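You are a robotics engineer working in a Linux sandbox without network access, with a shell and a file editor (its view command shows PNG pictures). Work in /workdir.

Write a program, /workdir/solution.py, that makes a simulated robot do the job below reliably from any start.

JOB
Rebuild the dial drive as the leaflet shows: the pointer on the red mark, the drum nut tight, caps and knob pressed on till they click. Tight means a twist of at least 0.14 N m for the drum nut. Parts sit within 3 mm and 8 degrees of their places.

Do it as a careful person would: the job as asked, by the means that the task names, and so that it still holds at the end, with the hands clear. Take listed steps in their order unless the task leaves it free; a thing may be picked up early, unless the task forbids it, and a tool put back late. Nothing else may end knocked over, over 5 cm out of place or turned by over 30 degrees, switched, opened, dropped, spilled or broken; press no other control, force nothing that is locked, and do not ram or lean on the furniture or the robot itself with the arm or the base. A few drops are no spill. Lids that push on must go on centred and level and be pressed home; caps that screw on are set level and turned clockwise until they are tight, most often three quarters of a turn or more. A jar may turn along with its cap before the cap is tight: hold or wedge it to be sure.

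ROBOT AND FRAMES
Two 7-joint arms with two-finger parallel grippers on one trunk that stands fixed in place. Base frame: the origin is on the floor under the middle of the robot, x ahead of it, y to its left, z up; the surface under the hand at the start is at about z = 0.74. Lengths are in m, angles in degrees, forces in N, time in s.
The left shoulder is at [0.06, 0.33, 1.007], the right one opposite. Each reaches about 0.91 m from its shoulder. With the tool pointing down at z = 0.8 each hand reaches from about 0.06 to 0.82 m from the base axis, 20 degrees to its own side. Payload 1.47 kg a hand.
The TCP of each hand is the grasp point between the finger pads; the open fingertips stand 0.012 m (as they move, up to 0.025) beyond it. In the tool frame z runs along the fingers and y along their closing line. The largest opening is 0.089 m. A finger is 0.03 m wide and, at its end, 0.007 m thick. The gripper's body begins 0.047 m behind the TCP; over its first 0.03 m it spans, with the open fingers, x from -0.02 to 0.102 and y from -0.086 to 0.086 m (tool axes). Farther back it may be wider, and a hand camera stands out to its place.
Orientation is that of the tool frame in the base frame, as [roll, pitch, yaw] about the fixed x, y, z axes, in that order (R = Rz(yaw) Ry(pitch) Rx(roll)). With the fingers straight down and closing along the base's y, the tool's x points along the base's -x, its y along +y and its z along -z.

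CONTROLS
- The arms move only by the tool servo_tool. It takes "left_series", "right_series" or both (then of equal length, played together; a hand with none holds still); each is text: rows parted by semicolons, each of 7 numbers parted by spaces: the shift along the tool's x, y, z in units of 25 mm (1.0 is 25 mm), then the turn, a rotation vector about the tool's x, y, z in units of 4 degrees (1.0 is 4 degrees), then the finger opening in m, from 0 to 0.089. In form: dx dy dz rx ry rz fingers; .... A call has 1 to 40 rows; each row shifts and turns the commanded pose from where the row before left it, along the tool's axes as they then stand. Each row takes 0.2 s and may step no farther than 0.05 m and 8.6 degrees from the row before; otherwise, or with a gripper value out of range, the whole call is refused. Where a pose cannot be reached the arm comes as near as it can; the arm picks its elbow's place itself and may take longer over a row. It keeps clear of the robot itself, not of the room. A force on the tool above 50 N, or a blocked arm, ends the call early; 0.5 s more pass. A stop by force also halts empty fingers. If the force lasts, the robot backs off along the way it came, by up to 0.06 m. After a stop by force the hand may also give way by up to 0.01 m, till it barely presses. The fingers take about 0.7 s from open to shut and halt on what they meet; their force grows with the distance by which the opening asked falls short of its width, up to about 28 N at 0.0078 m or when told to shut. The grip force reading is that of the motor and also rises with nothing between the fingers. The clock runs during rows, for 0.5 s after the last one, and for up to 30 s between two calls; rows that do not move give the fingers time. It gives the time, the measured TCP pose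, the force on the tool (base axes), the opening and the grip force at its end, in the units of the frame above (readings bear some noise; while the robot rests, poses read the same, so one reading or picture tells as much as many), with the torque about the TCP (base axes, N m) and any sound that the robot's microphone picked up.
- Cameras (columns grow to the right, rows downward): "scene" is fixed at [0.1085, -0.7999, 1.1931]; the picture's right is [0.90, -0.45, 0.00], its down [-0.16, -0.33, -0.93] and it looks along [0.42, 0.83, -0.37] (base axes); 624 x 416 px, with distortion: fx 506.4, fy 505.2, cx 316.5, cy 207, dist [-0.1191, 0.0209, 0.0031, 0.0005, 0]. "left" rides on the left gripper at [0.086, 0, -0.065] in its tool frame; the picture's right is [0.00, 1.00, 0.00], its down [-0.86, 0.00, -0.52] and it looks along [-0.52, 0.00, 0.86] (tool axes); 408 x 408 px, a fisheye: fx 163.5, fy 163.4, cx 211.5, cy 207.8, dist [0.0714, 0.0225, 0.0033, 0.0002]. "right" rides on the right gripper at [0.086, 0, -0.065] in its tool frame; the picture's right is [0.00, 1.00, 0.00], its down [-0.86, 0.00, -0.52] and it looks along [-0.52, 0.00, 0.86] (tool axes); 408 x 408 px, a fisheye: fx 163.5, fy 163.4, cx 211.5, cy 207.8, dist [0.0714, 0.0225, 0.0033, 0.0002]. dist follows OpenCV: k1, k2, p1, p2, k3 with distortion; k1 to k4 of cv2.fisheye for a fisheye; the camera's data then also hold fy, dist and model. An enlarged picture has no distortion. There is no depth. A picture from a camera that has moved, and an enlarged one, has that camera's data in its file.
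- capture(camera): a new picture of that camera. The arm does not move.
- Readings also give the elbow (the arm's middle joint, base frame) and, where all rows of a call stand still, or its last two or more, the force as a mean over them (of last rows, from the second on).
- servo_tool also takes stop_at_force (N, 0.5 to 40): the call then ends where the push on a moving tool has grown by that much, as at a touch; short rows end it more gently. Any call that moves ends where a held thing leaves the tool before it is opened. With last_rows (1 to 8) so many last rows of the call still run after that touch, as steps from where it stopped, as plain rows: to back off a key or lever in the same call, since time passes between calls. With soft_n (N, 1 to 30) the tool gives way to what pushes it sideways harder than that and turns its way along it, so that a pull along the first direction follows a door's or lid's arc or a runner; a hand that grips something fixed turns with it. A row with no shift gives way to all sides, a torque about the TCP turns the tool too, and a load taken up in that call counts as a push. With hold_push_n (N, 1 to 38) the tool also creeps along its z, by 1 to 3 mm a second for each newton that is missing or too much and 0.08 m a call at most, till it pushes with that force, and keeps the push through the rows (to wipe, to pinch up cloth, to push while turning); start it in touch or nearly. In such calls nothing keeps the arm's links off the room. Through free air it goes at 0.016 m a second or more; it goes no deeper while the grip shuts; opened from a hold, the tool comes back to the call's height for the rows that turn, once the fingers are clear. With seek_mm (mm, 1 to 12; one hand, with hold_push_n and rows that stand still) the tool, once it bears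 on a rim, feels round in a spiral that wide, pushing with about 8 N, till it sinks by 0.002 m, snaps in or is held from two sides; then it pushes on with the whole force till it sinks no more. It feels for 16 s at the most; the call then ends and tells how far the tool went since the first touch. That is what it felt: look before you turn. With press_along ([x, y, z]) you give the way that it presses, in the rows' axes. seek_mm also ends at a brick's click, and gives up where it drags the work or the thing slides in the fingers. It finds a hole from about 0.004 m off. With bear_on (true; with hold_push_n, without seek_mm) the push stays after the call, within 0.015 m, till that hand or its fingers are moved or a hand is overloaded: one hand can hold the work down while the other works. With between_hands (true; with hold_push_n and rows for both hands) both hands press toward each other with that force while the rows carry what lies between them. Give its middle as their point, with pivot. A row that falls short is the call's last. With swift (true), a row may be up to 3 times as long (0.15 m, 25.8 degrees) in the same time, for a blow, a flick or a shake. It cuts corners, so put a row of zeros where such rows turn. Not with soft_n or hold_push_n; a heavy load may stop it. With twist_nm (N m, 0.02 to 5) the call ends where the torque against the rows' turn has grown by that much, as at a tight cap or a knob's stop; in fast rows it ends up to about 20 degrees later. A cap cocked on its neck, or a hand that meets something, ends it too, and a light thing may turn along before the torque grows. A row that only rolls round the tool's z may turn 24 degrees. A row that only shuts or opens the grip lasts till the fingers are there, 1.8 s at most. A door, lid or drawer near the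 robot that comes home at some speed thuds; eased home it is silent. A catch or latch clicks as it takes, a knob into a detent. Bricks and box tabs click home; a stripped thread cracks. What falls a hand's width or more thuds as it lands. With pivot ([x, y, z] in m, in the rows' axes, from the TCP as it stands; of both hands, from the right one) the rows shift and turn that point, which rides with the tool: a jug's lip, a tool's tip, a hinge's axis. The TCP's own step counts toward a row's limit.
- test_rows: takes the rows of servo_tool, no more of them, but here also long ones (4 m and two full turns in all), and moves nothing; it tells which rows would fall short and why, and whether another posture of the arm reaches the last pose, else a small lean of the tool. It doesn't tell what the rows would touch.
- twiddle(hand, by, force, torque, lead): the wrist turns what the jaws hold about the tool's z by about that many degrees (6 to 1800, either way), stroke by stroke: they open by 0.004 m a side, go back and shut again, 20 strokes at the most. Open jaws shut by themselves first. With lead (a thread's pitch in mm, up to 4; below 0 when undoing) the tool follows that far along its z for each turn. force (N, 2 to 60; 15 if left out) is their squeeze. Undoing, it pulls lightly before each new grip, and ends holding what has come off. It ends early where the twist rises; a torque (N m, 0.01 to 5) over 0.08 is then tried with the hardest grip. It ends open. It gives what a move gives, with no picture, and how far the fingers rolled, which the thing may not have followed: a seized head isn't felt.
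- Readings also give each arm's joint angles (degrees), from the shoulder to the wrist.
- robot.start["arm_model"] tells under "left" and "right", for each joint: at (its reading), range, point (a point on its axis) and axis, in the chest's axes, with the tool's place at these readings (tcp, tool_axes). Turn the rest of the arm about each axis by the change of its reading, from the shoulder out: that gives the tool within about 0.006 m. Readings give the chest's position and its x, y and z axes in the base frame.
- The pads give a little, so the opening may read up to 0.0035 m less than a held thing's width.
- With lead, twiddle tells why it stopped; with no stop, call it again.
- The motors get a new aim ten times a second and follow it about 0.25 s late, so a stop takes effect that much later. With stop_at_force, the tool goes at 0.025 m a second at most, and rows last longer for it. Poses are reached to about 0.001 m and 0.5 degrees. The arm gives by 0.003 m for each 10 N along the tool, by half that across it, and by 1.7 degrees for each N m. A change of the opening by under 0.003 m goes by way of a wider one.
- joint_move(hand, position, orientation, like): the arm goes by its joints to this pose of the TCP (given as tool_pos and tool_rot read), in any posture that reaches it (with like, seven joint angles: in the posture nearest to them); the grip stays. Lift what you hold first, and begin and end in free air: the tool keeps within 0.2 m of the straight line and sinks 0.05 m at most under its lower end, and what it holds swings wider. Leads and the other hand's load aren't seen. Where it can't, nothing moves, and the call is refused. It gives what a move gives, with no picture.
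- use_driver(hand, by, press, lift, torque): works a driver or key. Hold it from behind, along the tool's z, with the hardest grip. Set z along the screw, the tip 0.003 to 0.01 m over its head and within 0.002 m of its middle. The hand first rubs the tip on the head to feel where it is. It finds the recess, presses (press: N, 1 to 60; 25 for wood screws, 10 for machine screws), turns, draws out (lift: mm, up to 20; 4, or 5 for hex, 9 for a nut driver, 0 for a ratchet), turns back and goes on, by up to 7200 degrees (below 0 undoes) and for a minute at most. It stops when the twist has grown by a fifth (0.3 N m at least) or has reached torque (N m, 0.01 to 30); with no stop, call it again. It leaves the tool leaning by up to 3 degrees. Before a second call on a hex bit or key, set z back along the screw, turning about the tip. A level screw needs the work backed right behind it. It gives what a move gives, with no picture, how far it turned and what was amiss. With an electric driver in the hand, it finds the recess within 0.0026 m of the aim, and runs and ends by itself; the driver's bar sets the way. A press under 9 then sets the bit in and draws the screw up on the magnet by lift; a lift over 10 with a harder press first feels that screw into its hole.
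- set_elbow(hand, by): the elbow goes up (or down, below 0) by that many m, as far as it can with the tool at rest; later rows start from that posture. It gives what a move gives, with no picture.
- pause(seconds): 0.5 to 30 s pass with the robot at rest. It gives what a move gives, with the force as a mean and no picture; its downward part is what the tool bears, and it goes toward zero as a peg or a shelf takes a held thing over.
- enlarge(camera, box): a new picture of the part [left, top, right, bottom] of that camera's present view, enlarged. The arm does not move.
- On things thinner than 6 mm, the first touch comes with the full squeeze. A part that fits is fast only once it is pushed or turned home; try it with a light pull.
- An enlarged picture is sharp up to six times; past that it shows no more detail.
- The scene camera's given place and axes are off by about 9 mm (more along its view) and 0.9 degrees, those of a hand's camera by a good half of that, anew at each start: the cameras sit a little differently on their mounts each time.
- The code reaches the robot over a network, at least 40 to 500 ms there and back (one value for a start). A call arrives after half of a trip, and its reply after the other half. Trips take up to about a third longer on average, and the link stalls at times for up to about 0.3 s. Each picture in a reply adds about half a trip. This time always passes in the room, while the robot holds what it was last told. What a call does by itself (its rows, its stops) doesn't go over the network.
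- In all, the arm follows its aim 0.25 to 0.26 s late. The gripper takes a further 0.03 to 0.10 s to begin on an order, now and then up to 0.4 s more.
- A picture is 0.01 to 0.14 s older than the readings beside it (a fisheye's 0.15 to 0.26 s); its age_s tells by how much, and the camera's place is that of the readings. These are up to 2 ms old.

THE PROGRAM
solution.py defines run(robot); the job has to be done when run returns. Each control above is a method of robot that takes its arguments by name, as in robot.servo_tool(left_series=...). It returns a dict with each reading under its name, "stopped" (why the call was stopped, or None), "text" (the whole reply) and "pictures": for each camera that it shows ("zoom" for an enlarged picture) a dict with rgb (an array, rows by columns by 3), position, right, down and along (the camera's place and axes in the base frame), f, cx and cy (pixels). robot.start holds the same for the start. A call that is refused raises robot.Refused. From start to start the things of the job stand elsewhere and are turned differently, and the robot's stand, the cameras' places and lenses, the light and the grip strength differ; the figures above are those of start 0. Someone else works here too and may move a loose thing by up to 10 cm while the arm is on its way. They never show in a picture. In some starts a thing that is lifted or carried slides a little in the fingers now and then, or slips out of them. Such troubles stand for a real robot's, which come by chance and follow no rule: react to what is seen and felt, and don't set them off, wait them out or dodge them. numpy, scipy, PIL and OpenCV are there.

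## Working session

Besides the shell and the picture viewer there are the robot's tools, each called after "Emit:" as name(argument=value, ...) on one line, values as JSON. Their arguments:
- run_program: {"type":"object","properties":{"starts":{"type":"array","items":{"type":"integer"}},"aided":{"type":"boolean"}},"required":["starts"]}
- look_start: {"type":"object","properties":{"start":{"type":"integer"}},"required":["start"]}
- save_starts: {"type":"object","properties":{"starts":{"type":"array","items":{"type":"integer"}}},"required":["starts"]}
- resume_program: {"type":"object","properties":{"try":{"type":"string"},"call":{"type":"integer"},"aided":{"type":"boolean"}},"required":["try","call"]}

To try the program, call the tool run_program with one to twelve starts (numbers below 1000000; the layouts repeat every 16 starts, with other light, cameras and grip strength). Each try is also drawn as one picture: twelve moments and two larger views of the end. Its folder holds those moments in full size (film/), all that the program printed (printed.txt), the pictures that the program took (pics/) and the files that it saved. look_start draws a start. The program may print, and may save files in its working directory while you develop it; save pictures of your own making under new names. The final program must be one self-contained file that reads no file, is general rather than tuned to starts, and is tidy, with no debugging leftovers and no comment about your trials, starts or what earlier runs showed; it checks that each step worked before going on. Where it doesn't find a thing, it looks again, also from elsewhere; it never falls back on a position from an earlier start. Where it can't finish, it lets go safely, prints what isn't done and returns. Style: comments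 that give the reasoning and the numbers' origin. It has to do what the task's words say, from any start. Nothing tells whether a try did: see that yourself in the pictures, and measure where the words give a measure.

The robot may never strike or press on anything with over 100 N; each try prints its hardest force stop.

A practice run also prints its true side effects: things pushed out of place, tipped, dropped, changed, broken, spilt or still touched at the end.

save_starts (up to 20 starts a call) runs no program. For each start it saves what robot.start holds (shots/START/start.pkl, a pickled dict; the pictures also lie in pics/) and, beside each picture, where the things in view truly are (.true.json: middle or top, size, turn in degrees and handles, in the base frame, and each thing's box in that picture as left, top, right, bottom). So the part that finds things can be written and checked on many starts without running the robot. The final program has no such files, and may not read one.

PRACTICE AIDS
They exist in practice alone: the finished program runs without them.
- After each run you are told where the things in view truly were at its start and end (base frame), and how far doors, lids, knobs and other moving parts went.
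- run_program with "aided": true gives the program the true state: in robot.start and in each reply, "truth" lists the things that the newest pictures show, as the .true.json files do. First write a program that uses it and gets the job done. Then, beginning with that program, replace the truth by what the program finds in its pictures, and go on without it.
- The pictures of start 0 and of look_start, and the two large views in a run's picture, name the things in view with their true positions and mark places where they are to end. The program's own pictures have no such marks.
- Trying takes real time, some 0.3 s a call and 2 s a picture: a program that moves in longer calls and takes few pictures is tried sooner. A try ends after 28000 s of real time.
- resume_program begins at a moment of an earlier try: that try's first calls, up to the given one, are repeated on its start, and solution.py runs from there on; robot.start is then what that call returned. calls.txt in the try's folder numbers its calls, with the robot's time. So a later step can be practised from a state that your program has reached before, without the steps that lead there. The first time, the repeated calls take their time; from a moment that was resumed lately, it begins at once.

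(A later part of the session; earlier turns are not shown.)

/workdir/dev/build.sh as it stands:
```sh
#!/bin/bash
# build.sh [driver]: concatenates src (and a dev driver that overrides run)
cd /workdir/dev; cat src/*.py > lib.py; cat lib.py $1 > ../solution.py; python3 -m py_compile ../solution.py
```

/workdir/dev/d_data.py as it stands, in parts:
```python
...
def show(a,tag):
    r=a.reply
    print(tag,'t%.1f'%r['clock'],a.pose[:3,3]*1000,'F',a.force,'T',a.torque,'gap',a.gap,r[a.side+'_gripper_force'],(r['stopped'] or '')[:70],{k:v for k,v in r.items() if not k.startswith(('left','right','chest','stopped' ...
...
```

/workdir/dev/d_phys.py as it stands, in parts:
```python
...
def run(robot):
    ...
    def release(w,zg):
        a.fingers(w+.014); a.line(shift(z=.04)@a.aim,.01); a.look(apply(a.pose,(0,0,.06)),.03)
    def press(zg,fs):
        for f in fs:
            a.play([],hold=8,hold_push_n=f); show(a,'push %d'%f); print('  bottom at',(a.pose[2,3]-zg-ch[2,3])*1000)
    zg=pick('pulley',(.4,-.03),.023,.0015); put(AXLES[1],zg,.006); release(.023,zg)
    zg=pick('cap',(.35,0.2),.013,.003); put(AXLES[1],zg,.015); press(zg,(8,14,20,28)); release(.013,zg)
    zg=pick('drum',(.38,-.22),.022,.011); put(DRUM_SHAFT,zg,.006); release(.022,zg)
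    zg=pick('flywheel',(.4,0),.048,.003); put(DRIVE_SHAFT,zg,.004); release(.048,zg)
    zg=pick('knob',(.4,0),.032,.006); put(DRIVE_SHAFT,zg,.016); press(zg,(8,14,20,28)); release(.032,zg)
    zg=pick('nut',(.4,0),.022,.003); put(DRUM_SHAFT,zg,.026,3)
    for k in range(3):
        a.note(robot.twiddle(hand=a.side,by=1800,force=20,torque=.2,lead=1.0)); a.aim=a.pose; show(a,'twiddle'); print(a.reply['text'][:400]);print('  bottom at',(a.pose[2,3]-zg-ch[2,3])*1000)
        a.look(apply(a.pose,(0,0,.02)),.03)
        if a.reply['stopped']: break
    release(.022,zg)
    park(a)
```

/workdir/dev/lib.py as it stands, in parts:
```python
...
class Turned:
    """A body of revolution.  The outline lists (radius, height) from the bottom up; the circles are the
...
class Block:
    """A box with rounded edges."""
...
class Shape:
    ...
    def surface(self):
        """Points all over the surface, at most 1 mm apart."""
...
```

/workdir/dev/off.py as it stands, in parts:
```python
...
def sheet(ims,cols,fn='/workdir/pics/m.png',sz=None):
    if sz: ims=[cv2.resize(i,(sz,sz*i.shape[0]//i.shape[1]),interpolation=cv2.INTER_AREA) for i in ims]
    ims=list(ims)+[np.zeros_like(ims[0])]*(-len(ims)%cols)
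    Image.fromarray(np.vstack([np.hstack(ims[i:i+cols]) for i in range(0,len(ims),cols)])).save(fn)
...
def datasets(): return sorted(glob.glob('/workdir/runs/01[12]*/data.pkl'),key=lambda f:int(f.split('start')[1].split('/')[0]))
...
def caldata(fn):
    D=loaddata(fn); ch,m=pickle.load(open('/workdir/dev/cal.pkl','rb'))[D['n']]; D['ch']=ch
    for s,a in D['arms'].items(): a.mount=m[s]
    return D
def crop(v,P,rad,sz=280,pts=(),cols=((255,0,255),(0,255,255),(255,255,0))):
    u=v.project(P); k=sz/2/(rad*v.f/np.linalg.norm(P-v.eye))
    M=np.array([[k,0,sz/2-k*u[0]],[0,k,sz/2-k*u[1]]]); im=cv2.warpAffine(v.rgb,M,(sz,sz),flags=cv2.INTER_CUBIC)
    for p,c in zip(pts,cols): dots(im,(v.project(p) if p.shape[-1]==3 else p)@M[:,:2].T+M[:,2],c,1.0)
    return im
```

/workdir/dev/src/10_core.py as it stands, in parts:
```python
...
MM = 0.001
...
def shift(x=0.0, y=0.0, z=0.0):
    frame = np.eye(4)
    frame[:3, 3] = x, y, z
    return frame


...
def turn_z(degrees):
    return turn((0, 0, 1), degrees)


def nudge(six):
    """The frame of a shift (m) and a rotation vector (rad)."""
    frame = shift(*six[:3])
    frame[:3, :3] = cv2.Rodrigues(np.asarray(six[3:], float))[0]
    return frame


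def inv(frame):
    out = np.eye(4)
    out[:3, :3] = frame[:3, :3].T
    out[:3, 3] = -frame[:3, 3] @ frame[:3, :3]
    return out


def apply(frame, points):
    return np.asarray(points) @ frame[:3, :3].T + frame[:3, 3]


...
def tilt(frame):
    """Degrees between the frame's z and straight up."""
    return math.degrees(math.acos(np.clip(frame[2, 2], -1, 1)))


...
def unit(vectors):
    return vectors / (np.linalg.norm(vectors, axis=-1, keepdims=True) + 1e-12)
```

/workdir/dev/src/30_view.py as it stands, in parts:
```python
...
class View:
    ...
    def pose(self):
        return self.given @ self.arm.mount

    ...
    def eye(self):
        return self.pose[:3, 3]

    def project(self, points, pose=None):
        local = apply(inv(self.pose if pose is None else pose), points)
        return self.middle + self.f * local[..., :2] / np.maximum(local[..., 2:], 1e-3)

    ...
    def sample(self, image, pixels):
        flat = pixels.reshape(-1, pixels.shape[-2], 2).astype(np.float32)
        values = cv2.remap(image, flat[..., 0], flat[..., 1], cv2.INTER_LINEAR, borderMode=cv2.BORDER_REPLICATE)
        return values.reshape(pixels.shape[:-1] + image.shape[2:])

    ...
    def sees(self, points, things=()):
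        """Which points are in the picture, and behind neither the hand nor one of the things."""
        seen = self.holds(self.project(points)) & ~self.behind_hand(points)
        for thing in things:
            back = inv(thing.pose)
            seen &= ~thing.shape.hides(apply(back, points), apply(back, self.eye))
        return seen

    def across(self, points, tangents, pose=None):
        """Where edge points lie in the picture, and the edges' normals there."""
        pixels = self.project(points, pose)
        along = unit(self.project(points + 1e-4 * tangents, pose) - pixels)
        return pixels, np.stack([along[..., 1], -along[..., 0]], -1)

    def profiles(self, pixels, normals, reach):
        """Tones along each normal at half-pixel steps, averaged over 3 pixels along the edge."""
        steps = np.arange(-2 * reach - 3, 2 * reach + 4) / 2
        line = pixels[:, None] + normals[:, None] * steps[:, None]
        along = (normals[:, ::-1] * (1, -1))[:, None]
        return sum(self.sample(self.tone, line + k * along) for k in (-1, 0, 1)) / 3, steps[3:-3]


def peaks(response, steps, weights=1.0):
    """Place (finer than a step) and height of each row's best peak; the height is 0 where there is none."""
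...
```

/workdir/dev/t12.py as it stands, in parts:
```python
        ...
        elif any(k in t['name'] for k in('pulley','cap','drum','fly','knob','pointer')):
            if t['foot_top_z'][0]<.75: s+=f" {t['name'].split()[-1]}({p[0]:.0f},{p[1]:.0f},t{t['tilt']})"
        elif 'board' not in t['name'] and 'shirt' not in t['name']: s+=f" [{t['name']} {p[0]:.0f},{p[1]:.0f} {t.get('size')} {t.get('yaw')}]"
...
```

View /workdir/pics/m.png

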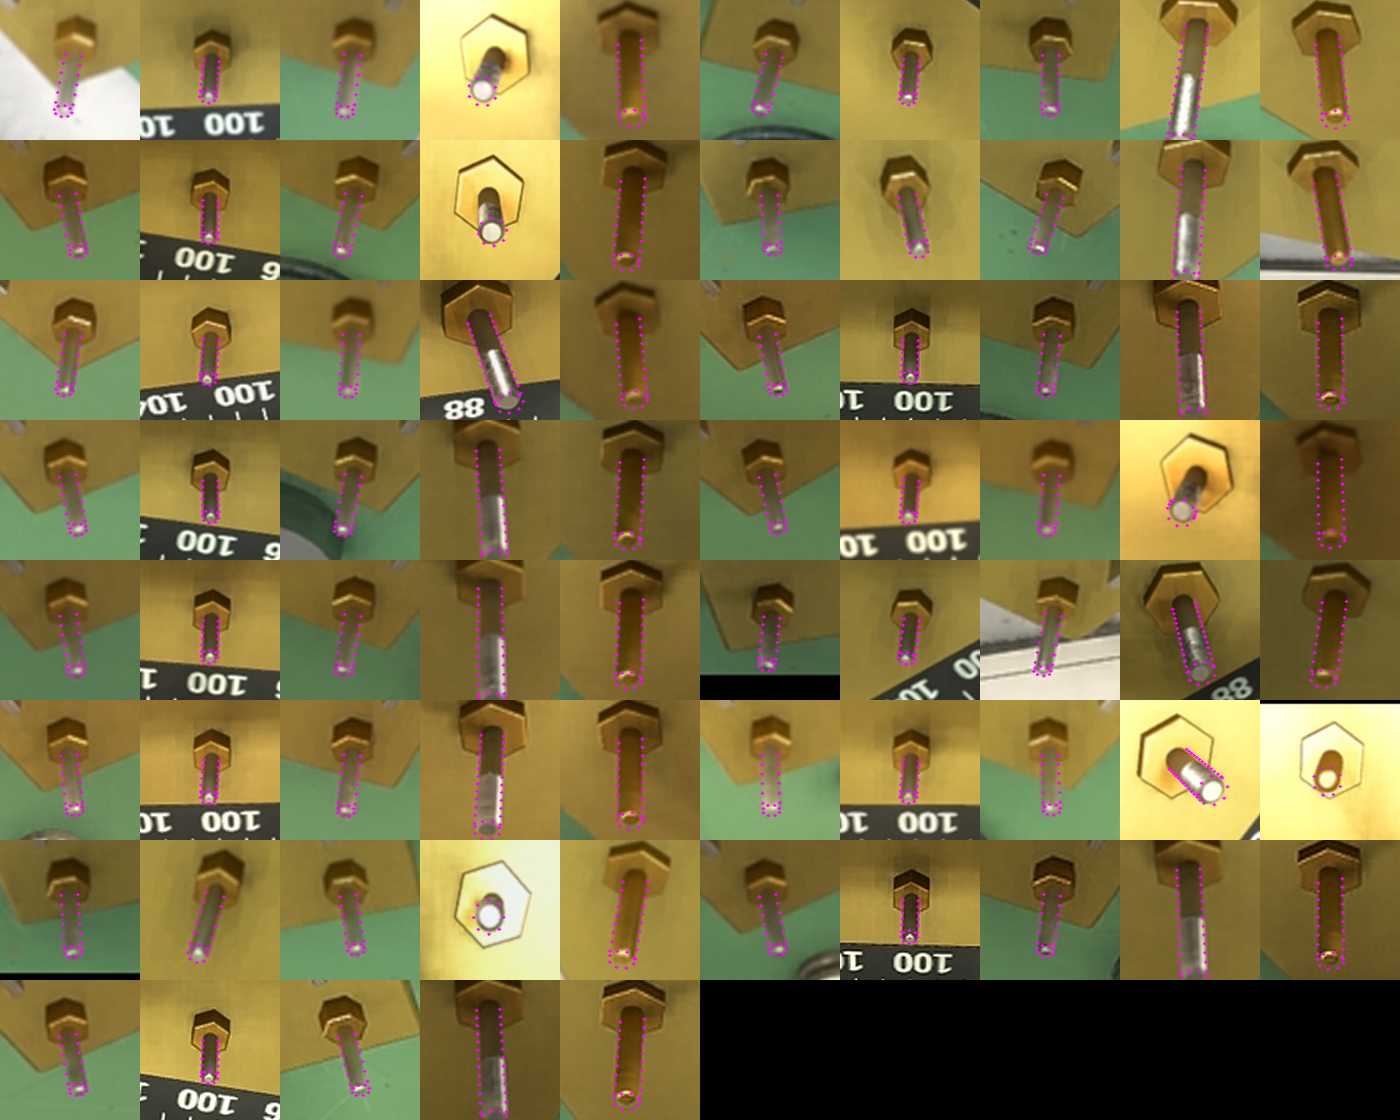

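```bash
cd /workdir/dev && cat > t17.py <<'EOF'
from off import *
ims=[]
want={('pulley',26):0,('pulley',27):0,('nut',31):1,('nut',19):0,('cap',27):0,('knob',27):0,('drum',19):0,('pointer',19):1,('pointer',18):0,('pointer',24):1,('pointer',18,1):1,('knob',19):1}
DD={}
for fn in datasets():
    n=int(fn.split('start')[1].split('/')[0])
    if n in (26,27,31,19,18,24): DD[n]=caldata(fn)
for k,i in want.items():
    es=[e for e in DD[k[1]]['log'] if e['tag']=='part' and e['truth']['name'].split()[-1]==k[0]]
    if k==('pulley',26): es=[e for e in es if e['truth']['tilt']==90]
    e=es[i]; t=e['truth']
    ims.append(crop(e['view'],np.array(t['centre']),max(t['size'])*.62,420))
sheet(ims,4)
EOF
python3 t17.py
```

```text
(no output)
```

View /workdir/pics/m.png

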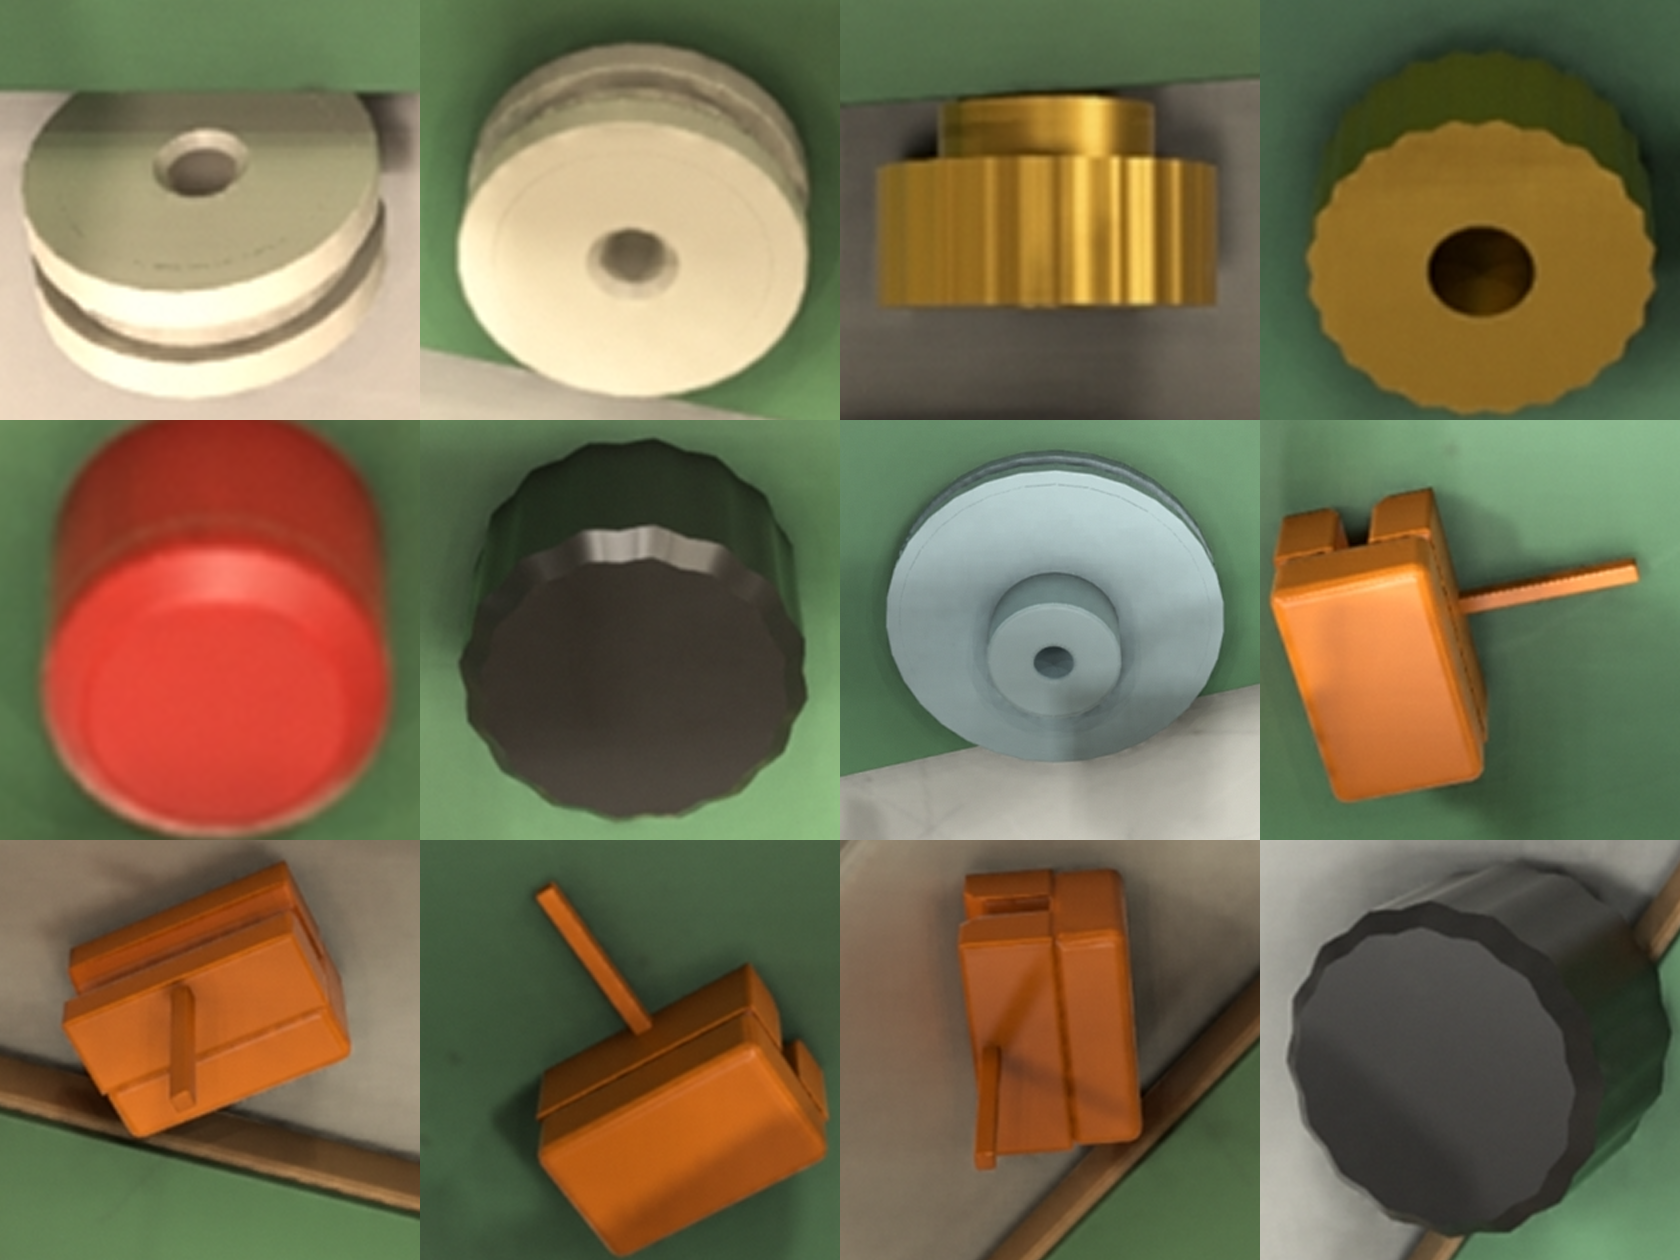

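```bash
cd /workdir/dev && cat > src/50_parts.py <<'EOF'
# ---------------------------------------------------------------- the parts
# A part's frame lies in the middle of its underside, z up as it is fitted.  The sizes come from fitting
# these outlines to some two hundred close pictures.

class Kind(Shape):
    def __init__(self, name, *pieces, colour, reversible=False):
        super().__init__(*pieces)
        self.name, self.colour, self.reversible = name, colour, reversible
        self.round = isinstance(pieces[0], Turned)
        self.height = self.high[2]
        self.middle = np.array([0, 0, self.height / 2])
        self.radius = np.linalg.norm(self.surface - self.middle, axis=1).max()


PULLEY = Kind("pulley", Turned([(11.5, 0), (11.5, 2.7), (9.5, 2.7), (9.5, 6.3), (11.5, 6.3), (11.5, 9)],
                               [(3.1, 0), (11.5, 0), (11.5, 2.7), (11.5, 6.3), (11.5, 9), (3.1, 9)]),
              colour=None, reversible=True)
CAP = Kind("cap", Turned([(6.5, 0), (6.5, 10.5), (5, 12)], [(3, 0), (6.5, 0), (6.5, 10.5), (5, 12)]), colour=None)
FLYWHEEL = Kind("flywheel", Turned([(24, 0), (24, 14)], [(4.2, 0), (24, 0), (24, 14), (4.2, 14)]),
                colour=None, reversible=True)
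DRUM = Kind("drum", Turned([(29, 0), (29, 8), (11, 8), (11, 20)], [(3.3, 0), (29, 0), (29, 8), (11, 8), (11, 20), (3.3, 20)]),
            colour=None)
KNOB = Kind("knob", Turned([(15.6, 0), (15.6, 18), (13.6, 20)], [(4, 0), (15.6, 0), (15.6, 18), (13.6, 20)]), colour=None)
NUT = Kind("nut", Turned([(7, 0), (7, 4), (10.7, 4), (10.7, 13)], [(3.3, 0), (7, 0), (10.7, 4), (10.7, 13), (3.3, 13)]), colour=None)
POINTER = Kind("pointer", Block((-13, -8, 10), (13, 8, 17), 1.0), Block((-13, -8, 0), (13, -2, 10), 0.6),
               Block((-13, 2, 0), (13, 8, 10), 0.6), Block((-1, -27, 2), (1, -7, 4)), colour=None)


class Thing:
    def __init__(self, shape, pose):
        self.shape, self.pose = shape, pose

    @property
    def middle(self):
        return apply(self.pose, self.shape.middle)

    def edges(self, view, others):
        """Points and tangents (base frame) of the edges that the view should show."""
        points, tangents = self.shape.edges(apply(inv(self.pose), view.eye))
        points, tangents = apply(self.pose, points), tangents @ self.pose[:3, :3].T
        seen = view.sees(points, others)
        return points[seen], tangents[seen]


def trace(view, points, tangents, reach):
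    """Follow each edge point's normal to the nearest clear edge within `reach` (m).  Returns how far off that
    lies (m), how clear it is (0 to 1), and the direction in space in which the offset counts."""
    pixel = np.linalg.norm(points - view.eye, axis=1).mean() / view.f
    pixels, normals = view.across(points, tangents)
    tones, steps = view.profiles(pixels, normals, max(2, round(reach / pixel)))
    contrast = np.sqrt(((tones[:, 5:-1] - tones[:, 1:-5]) ** 2).mean(-1))
    # The root keeps a strong edge next door from taking over.
    offset, height = peaks(contrast, steps, np.exp(-(steps / steps[-1]) ** 2) / np.sqrt(contrast + 1e-6))
    ways = unit(np.cross(tangents, points - view.eye))
    gain = ((view.project(points + 1e-4 * ways) - pixels) * normals).sum(1) / 1e-4
    return offset / gain, height ** 2 / (height ** 2 + 0.05 ** 2), ways


FREE, FLAT = np.eye(6), np.eye(6)[[0, 1, 5]]


def fit(thing, views, others=(), freedom=FREE, reaches=(2.0, 1.4, 1.0, 0.7, 0.5, 0.5)):
    """Move the thing until its edges lie on those in the pictures.  The rows of `freedom` are the shifts and
    turns (base axes, about its middle) that it may make; `reaches` are in mm."""
    thing = Thing(thing.shape, thing.pose)
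    for reach in np.multiply(reaches, MM):
        rows, offsets, weights = [], [], []
        for view in views:
            points, tangents = thing.edges(view, others)
            if len(points) > 5:
                offset, clear, ways = trace(view, points, tangents, reach)
                rows.append(np.c_[ways, np.cross(points - thing.middle, ways)] @ freedom.T)
                offsets.append(offset)
                weights.append(clear * (view.f / np.linalg.norm(thing.middle - view.eye) / 5000) ** 2)
        if not rows:
            break
        rows, offsets, weights = map(np.concatenate, (rows, offsets, weights))
        damping = 0.05 * freedom @ np.diag([1, 1, 1] + [thing.shape.radius ** 2] * 3) @ freedom.T
        step = np.zeros(len(freedom))
        for _ in range(4):
            robust = weights / (1 + ((offsets - rows @ step) / (0.35 * reach)) ** 2)
            step = np.linalg.solve((rows.T * robust) @ rows + damping, (rows.T * robust) @ offsets)
        thing.pose = shift(*thing.middle) @ nudge(step @ freedom) @ shift(*-thing.middle) @ thing.pose
    return thing


EOF
./build.sh; cat >> off.py <<'EOF'
KINDS=dict(pulley=PULLEY,cap=CAP,flywheel=FLYWHEEL,drum=DRUM,knob=KNOB,nut=NUT,pointer=POINTER)
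def kind(t): return KINDS[t['name'].split()[-1]]
def flat_truth(t,D):
    z=D['ch'][2,3]-.02-(.011 if t['foot_top_z'][0]<.745 else 0)
    P=shift(*t['centre'][:2],z)@turn_z(t['yaw'])
    return Thing(kind(t),P@shift(0,.0095,0) if kind(t) is POINTER else P)
def groups(D):
    G={}
    for e in D['log']:
        if e['tag']=='part': G.setdefault(tuple(e['truth']['centre']),(e['truth'],[]))[1].append(e['view'])
    return list(G.values())
def over(th,v,sz=280,others=()):
    return crop(v,th.middle,th.shape.radius*1.15,sz,[th.edges(v,others)[0]])
EOF
cat > t18.py <<'EOF'
from off import *
ims={}; R={}
for fn in datasets():
    D=caldata(fn)
    for t,V in groups(D):
        if t['tilt']!=0: continue
        th0=flat_truth(t,D); th=fit(th0,V,freedom=FLAT); th2=fit(th,V,reaches=(.7,.5,.5))
        k=th.shape
        ims.setdefault(k.name,[]).append(over(th,V[0],420))
        R.setdefault(k.name,[]).append((th,V,np.r_[(th.pose-th0.pose)[:2,3]*1000,(th2.middle-th.middle)*1000,tilt(th2.pose)]))
for n,r in R.items():
    e=np.array([x[2] for x in r]); print(n,len(r),e.mean(0),e.std(0),abs(e).max(0))
    k=r[0][0].shape
    if k.round:
        # regress dr,dz for each circle with a free xy for each sample
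        C=k.pieces[0].circles; A=[];b=[];w=[]
        for i,(th,V,_) in enumerate(r):
            for v in V:
                p,t=th.edges(v,()); o,c,ways=trace(v,p,t,.0009); q=apply(inv(th.pose),p); rad=np.hypot(*q[:,:2].T)
                for j,(cr,cz) in enumerate(C):
                    m=(abs(rad-cr)<1e-5)&(abs(q[:,2]-cz)<1e-5)
                    a=np.zeros((m.sum(),2*len(C)+2*len(r))); a[:,2*j]=(ways[m]*unit((p[m]-th.middle)*(1,1,0))).sum(1); a[:,2*j+1]=ways[m,2]; a[:,2*len(C)+2*i:2*len(C)+2*i+2]=ways[m,:2]
                    A.append(a);b.append(o[m]*1000);w.append(c[m])
        A,b,w=map(np.concatenate,(A,b,w)); x=np.zeros(A.shape[1]); lam=np.full(A.shape[1],.1); lam[1:2*len(C):2]=3
        lam[1+2*np.argmax(C[:,1]*10+C[:,0])]=1e6
        for _ in range(6):
            ww=w/(1+((b-A@x)/.2)**2); x=np.linalg.solve((A.T*ww)@A+np.diag(lam),(A.T*ww)@b)
        print('   ',(C*1000+x[:2*len(C)].reshape(-1,2)).round(2).tolist(),[round(float(w[A[:,2*j]!=0].mean()),2) if (A[:,2*j]!=0).any() else 0 for j in range(len(C))])
sheet([v[3] for v in ims.values()]+ims['pointer'][4:9],4)
EOF
python3 t18.py
```

```text
pulley 42 [-0.11  0.23  0.28  0.02 -0.4   0.83] [0.32 0.32 0.17 0.06 0.27 0.26] [1.13 1.01 0.79 0.2  1.21 1.78]
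    [[3.1, 0.0], [11.38, 0.12], [11.52, 2.58], [11.48, 6.41], [11.52, 9.0], [2.98, 9.27]] [0, 0.97, 0.95, 0.88, 0.98, 0.75]
pointer 12 [-0.2   0.4   0.13 -0.07 -0.46  0.77] [0.37 0.4  0.11 0.12 0.34 0.33] [0.93 1.09 0.29 0.27 0.97 1.47]
nut 14 [ 0.03  0.37 -0.45  0.06  0.8   0.52] [0.28 0.27 0.28 0.11 0.49 0.21] [0.61 0.79 0.74 0.19 1.29 0.93]
    [[3.3, 0.0], [7.0, 0.0], [10.77, 4.08], [10.79, 13.0], [3.3, 12.98]] [0, 0, 0.92, 0.96, 0.99]
cap 44 [ 0.02  0.27  0.71 -0.04 -1.35  0.71] [0.32 0.33 0.57 0.23 1.09 0.38] [0.78 1.15 1.68 0.74 3.14 1.63]
    [[3.0, 0.0], [6.49, -0.15], [6.42, 10.23], [5.02, 12.0]] [0, 0.97, 0.97, 0.85]
flywheel 10 [-0.14  0.38  0.26 -0.04 -0.46  0.19] [0.32 0.27 0.07 0.04 0.13 0.1 ] [0.73 0.83 0.39 0.08 0.68 0.42]
    [[4.2, 0.0], [23.88, -0.0], [23.94, 14.0], [4.22, 14.04]] [0, 0.84, 0.93, 0.92]
drum 15 [ 0.61  0.32 -0.02  0.01 -0.02  0.5 ] [0.3  0.24 0.24 0.08 0.44 0.2 ] [1.07 0.69 0.39 0.18 0.78 0.92]
    [[3.3, 0.0], [28.59, 1.09], [28.91, 8.89], [10.92, 8.78], [11.02, 20.0], [3.14, 19.83]] [0, 0.92, 0.93, 0.89, 0.73, 0.92]
knob 13 [-0.1   0.27 -0.07  0.01  0.18  0.36] [0.25 0.29 0.14 0.04 0.26 0.12] [0.45 0.78 0.33 0.11 0.68 0.66]
    [[4.0, 0.0], [15.68, 0.27], [15.6, 17.85], [13.7, 20.0]] [0, 0.98, 0.93, 0.79]
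```

View /workdir/pics/m.png

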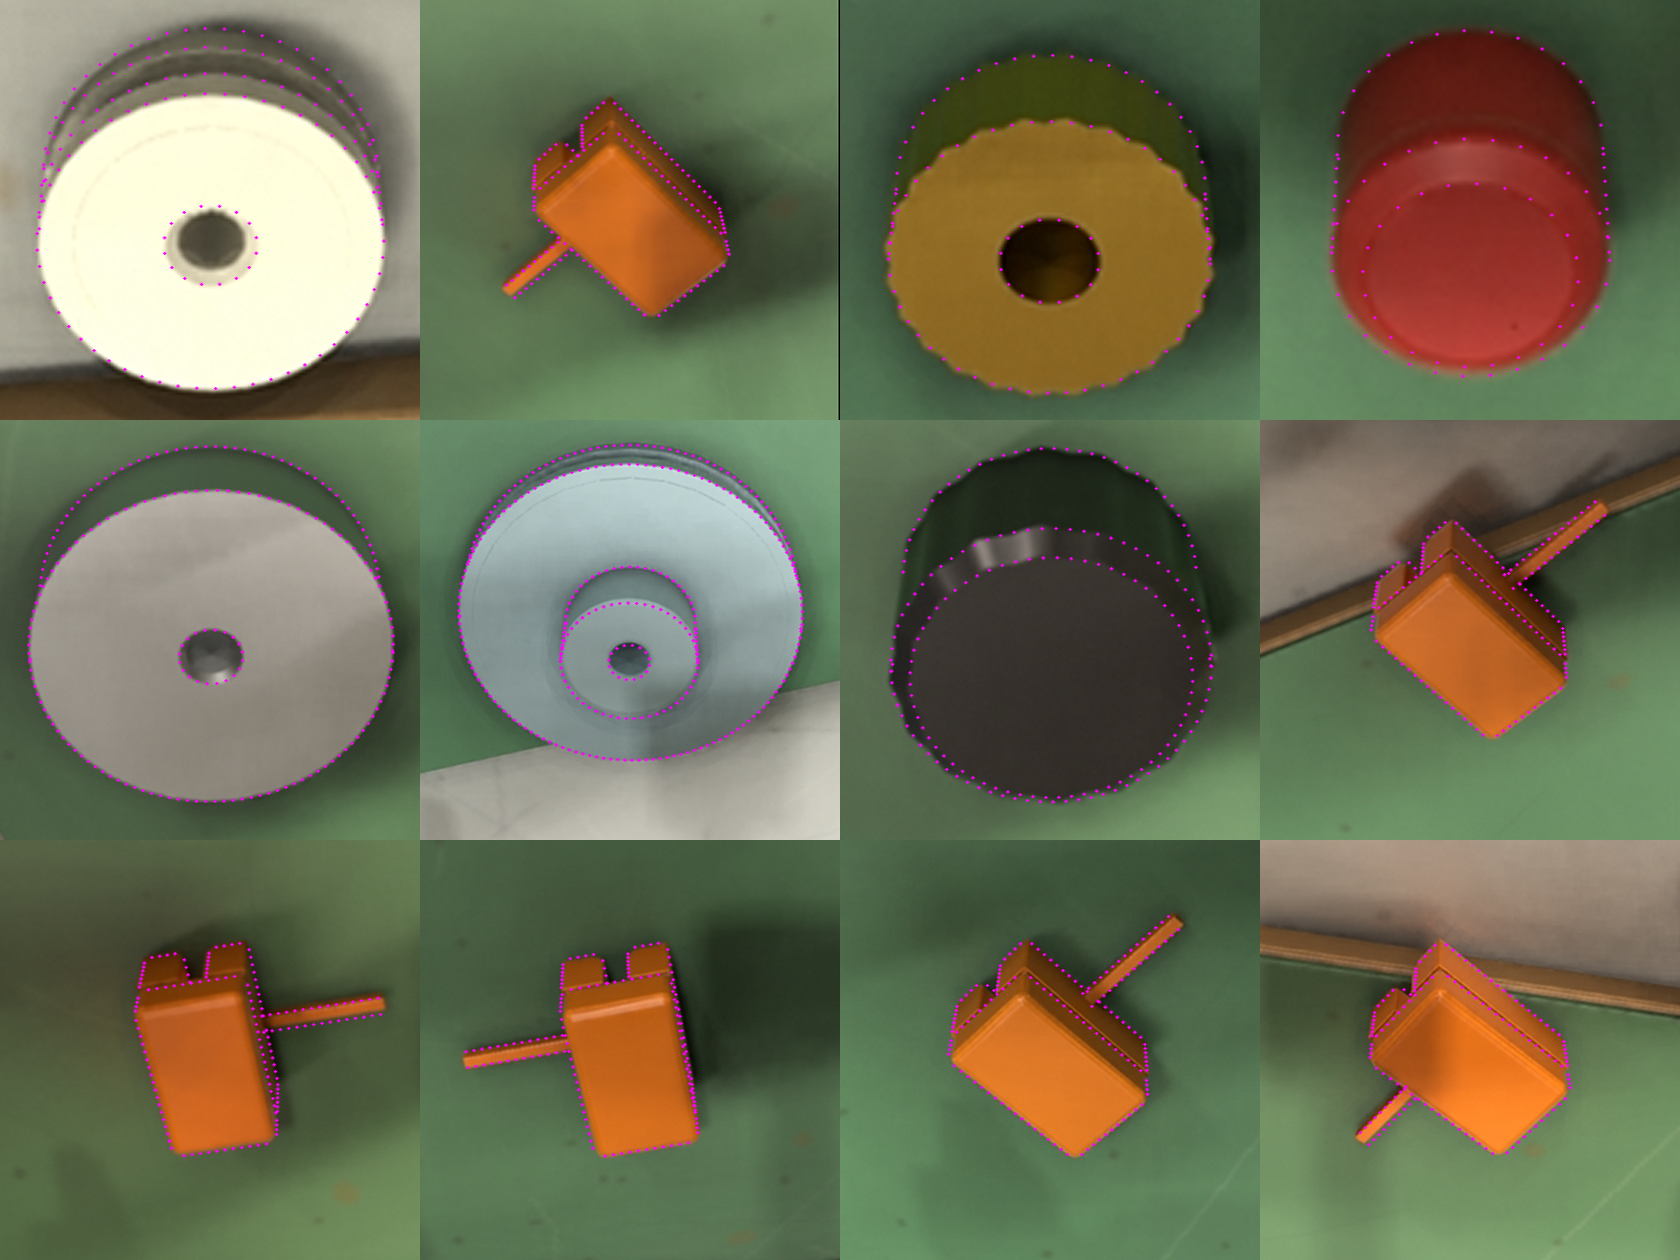

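```bash
cd /workdir/dev && python3 - <<'EOF'
s=open('src/50_parts.py').read()
s=s.replace("(11.5, 2.7), (9.5, 2.7), (9.5, 6.3), (11.5, 6.3)","(11.5, 2.6), (9.5, 2.6), (9.5, 6.4), (11.5, 6.4)").replace("[(3.1, 0), (11.5, 0), (11.5, 2.7), (11.5, 6.3), (11.5, 9), (3.1, 9)]","[(3, 0), (11.5, 0), (11.5, 2.6), (11.5, 6.4), (11.5, 9), (3, 9)]")
s=s.replace("(6.5, 0), (6.5, 10.5)","(6.45, 0), (6.45, 10.4)").replace("(24, 0), (24, 14)","(23.95, 0), (23.95, 14)").replace("(29, 0), (29, 8), (11, 8)","(28.9, 0), (28.9, 9), (11, 9)").replace("[(3.3, 0), (28.9","[(3.2, 0), (28.9").replace("(3.3, 20)","(3.2, 20)")
s=s.replace("(15.6, 0), (15.6, 18), (13.6, 20)","(15.65, 0), (15.65, 18), (13.7, 20)").replace("10.7","10.8")
open('src/50_parts.py','w').write(s)
EOF
./build.sh; cat > t19.py <<'EOF'
from off import *
S=[];C={}
for fn in datasets():
    D=caldata(fn)
    for t,V in groups(D):
        if t['tilt']!=0: continue
        th=fit(flat_truth(t,D),V,freedom=FLAT); k=th.shape
        if k is POINTER: S.append((th,V))
        p=apply(th.pose,k.surface[::7]); p=p[p[:,2]>th.pose[2,3]+k.height*.95]
        for v in V+[e['view'] for e in D['log'] if e['tag']=='over']:
            if v.sees(p).all():
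                tone=v.sample(v.tone,v.project(p)[None])[0]
                C.setdefault(k.name,[]).append(np.median(np.c_[tone[:,0]-tone[:,1],tone[:,1]-tone[:,2],tone[:,1]],0))
    b=[t for t in D['things'] if 'board' in t['name']][0]; B=shift(*b['centre'][:2],.751)@turn_z(b['yaw']+90)
    for e in D['log']:
        v=e['view']
        if e['tag']!='over': continue
        for name,p in (('board',np.c_[np.full(40,-.13),np.linspace(-.26,.26,40),np.zeros(40)]),('table',np.c_[np.full(40,-.19),np.linspace(-.26,.26,40),np.full(40,-.011)]),('plate',None)):
            p=apply(B,p) if p is not None else apply(D['ch'],np.c_[np.linspace(-.12,.12,40),np.full(40,-.045),np.zeros(40)])
            p=p[v.sees(p)]
            if len(p)>10:
                tone=v.sample(v.tone,v.project(p)[None])[0]
                C.setdefault(name,[]).append(np.median(np.c_[tone[:,0]-tone[:,1],tone[:,1]-tone[:,2],tone[:,1]],0))
for n,c in C.items():
    c=np.array(c); print(n,len(c),'r-g',np.percentile(c[:,0],[0,10,50,90,100]),'g-b',np.percentile(c[:,1],[0,10,50,90,100]),'g',np.percentile(c[:,2],[0,10,50,90,100]))
def mk(p):
    L,W,ch,sl,r1,r2,nw,n0,n1,nl=p
    return Kind('p',Block((-L,-W,ch),(L,W,17),r1),Block((-L,-W,0),(L,-sl,ch),r2),Block((-L,sl,0),(L,W,ch),r2),Block((-nw,-nl,n0),(nw,-7,n1),.2),colour=None)
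def cost(p):
    k=mk(p); c=[]
    for th,V in S:
        th=Thing(k,th.pose)
        for v in V:
            o,cl,_=trace(v,*th.edges(v,()),.0009); c.append(np.log1p((o/.00025)**2))
    return np.concatenate(c).mean()
p=np.array([13,8,10,2,1,.6,1,2,4,27.]); best=cost(p)
for it in range(4):
    for j in range(9):
        for d in (.2,-.2) if it<2 else (.1,-.1):
            while True:
                q=p.copy(); q[j]+=d
                if q[4:6].min()<.2: break
                c=cost(q)
                if c<best: best,p=c,q
                else: break
    print(p,best); k=mk(p); S=[(fit(Thing(k,th.pose),V,freedom=FLAT,reaches=(.7,.5)),V) for th,V in S]; best=cost(p)
EOF
python3 t19.py
```

```text
pulley 175 r-g [-0.03 -0.01  0.01  0.08  0.14] g-b [-0.01  0.01  0.08  0.18  0.26] g [4.83 5.16 5.51 5.59 5.6 ]
pointer 50 r-g [0.05 0.23 0.46 0.61 0.64] g-b [0.26 0.38 0.7  0.99 1.11] g [4.46 4.65 5.05 5.33 5.53]
nut 54 r-g [-0.01  0.01  0.23  0.31  0.35] g-b [0.02 0.29 0.77 0.9  0.96] g [4.35 4.56 5.12 5.54 5.58]
cap 175 r-g [0.33 0.53 0.83 1.01 1.13] g-b [0.05 0.1  0.16 0.25 0.33] g [3.77 4.06 4.55 4.86 5.15]
flywheel 37 r-g [-0.02 -0.    0.03  0.07  0.09] g-b [-0.01  0.    0.07  0.11  0.16] g [4.68 4.89 5.19 5.54 5.6 ]
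drum 66 r-g [-0.11 -0.1  -0.06 -0.02  0.01] g-b [-0.04  0.    0.04  0.09  0.11] g [4.53 4.85 5.32 5.48 5.57]
knob 55 r-g [-0.01  0.01  0.05  0.1   0.13] g-b [-0.    0.07  0.1   0.14  0.22] g [3.74 3.87 4.26 4.76 5.33]
board 39 r-g [-0.28 -0.26 -0.21 -0.18 -0.13] g-b [0.21 0.26 0.31 0.34 0.37] g [4.89 4.95 5.09 5.27 5.42]
table 40 r-g [0.   0.01 0.04 0.08 0.11] g-b [0.01 0.04 0.09 0.14 0.16] g [5.16 5.23 5.34 5.52 5.6 ]
plate 54 r-g [0.   0.11 0.13 0.17 0.18] g-b [0.32 0.6  0.64 0.68 0.7 ] g [4.66 5.08 5.26 5.42 5.6 ]
[13.   8.  10.   1.8  1.2  0.6  0.8  1.6  4.  27. ] 0.41383279864635486
[13.   8.   9.6  1.8  1.6  0.6  0.8  1.4  3.8 27. ] 0.3744624855627965
[13.1  8.   9.5  1.9  1.7  0.6  0.8  1.5  3.7 27. ] 0.35131017733905195
[13.1  8.   9.5  1.8  1.7  0.6  0.8  1.4  3.7 27. ] 0.3454329894716308
```

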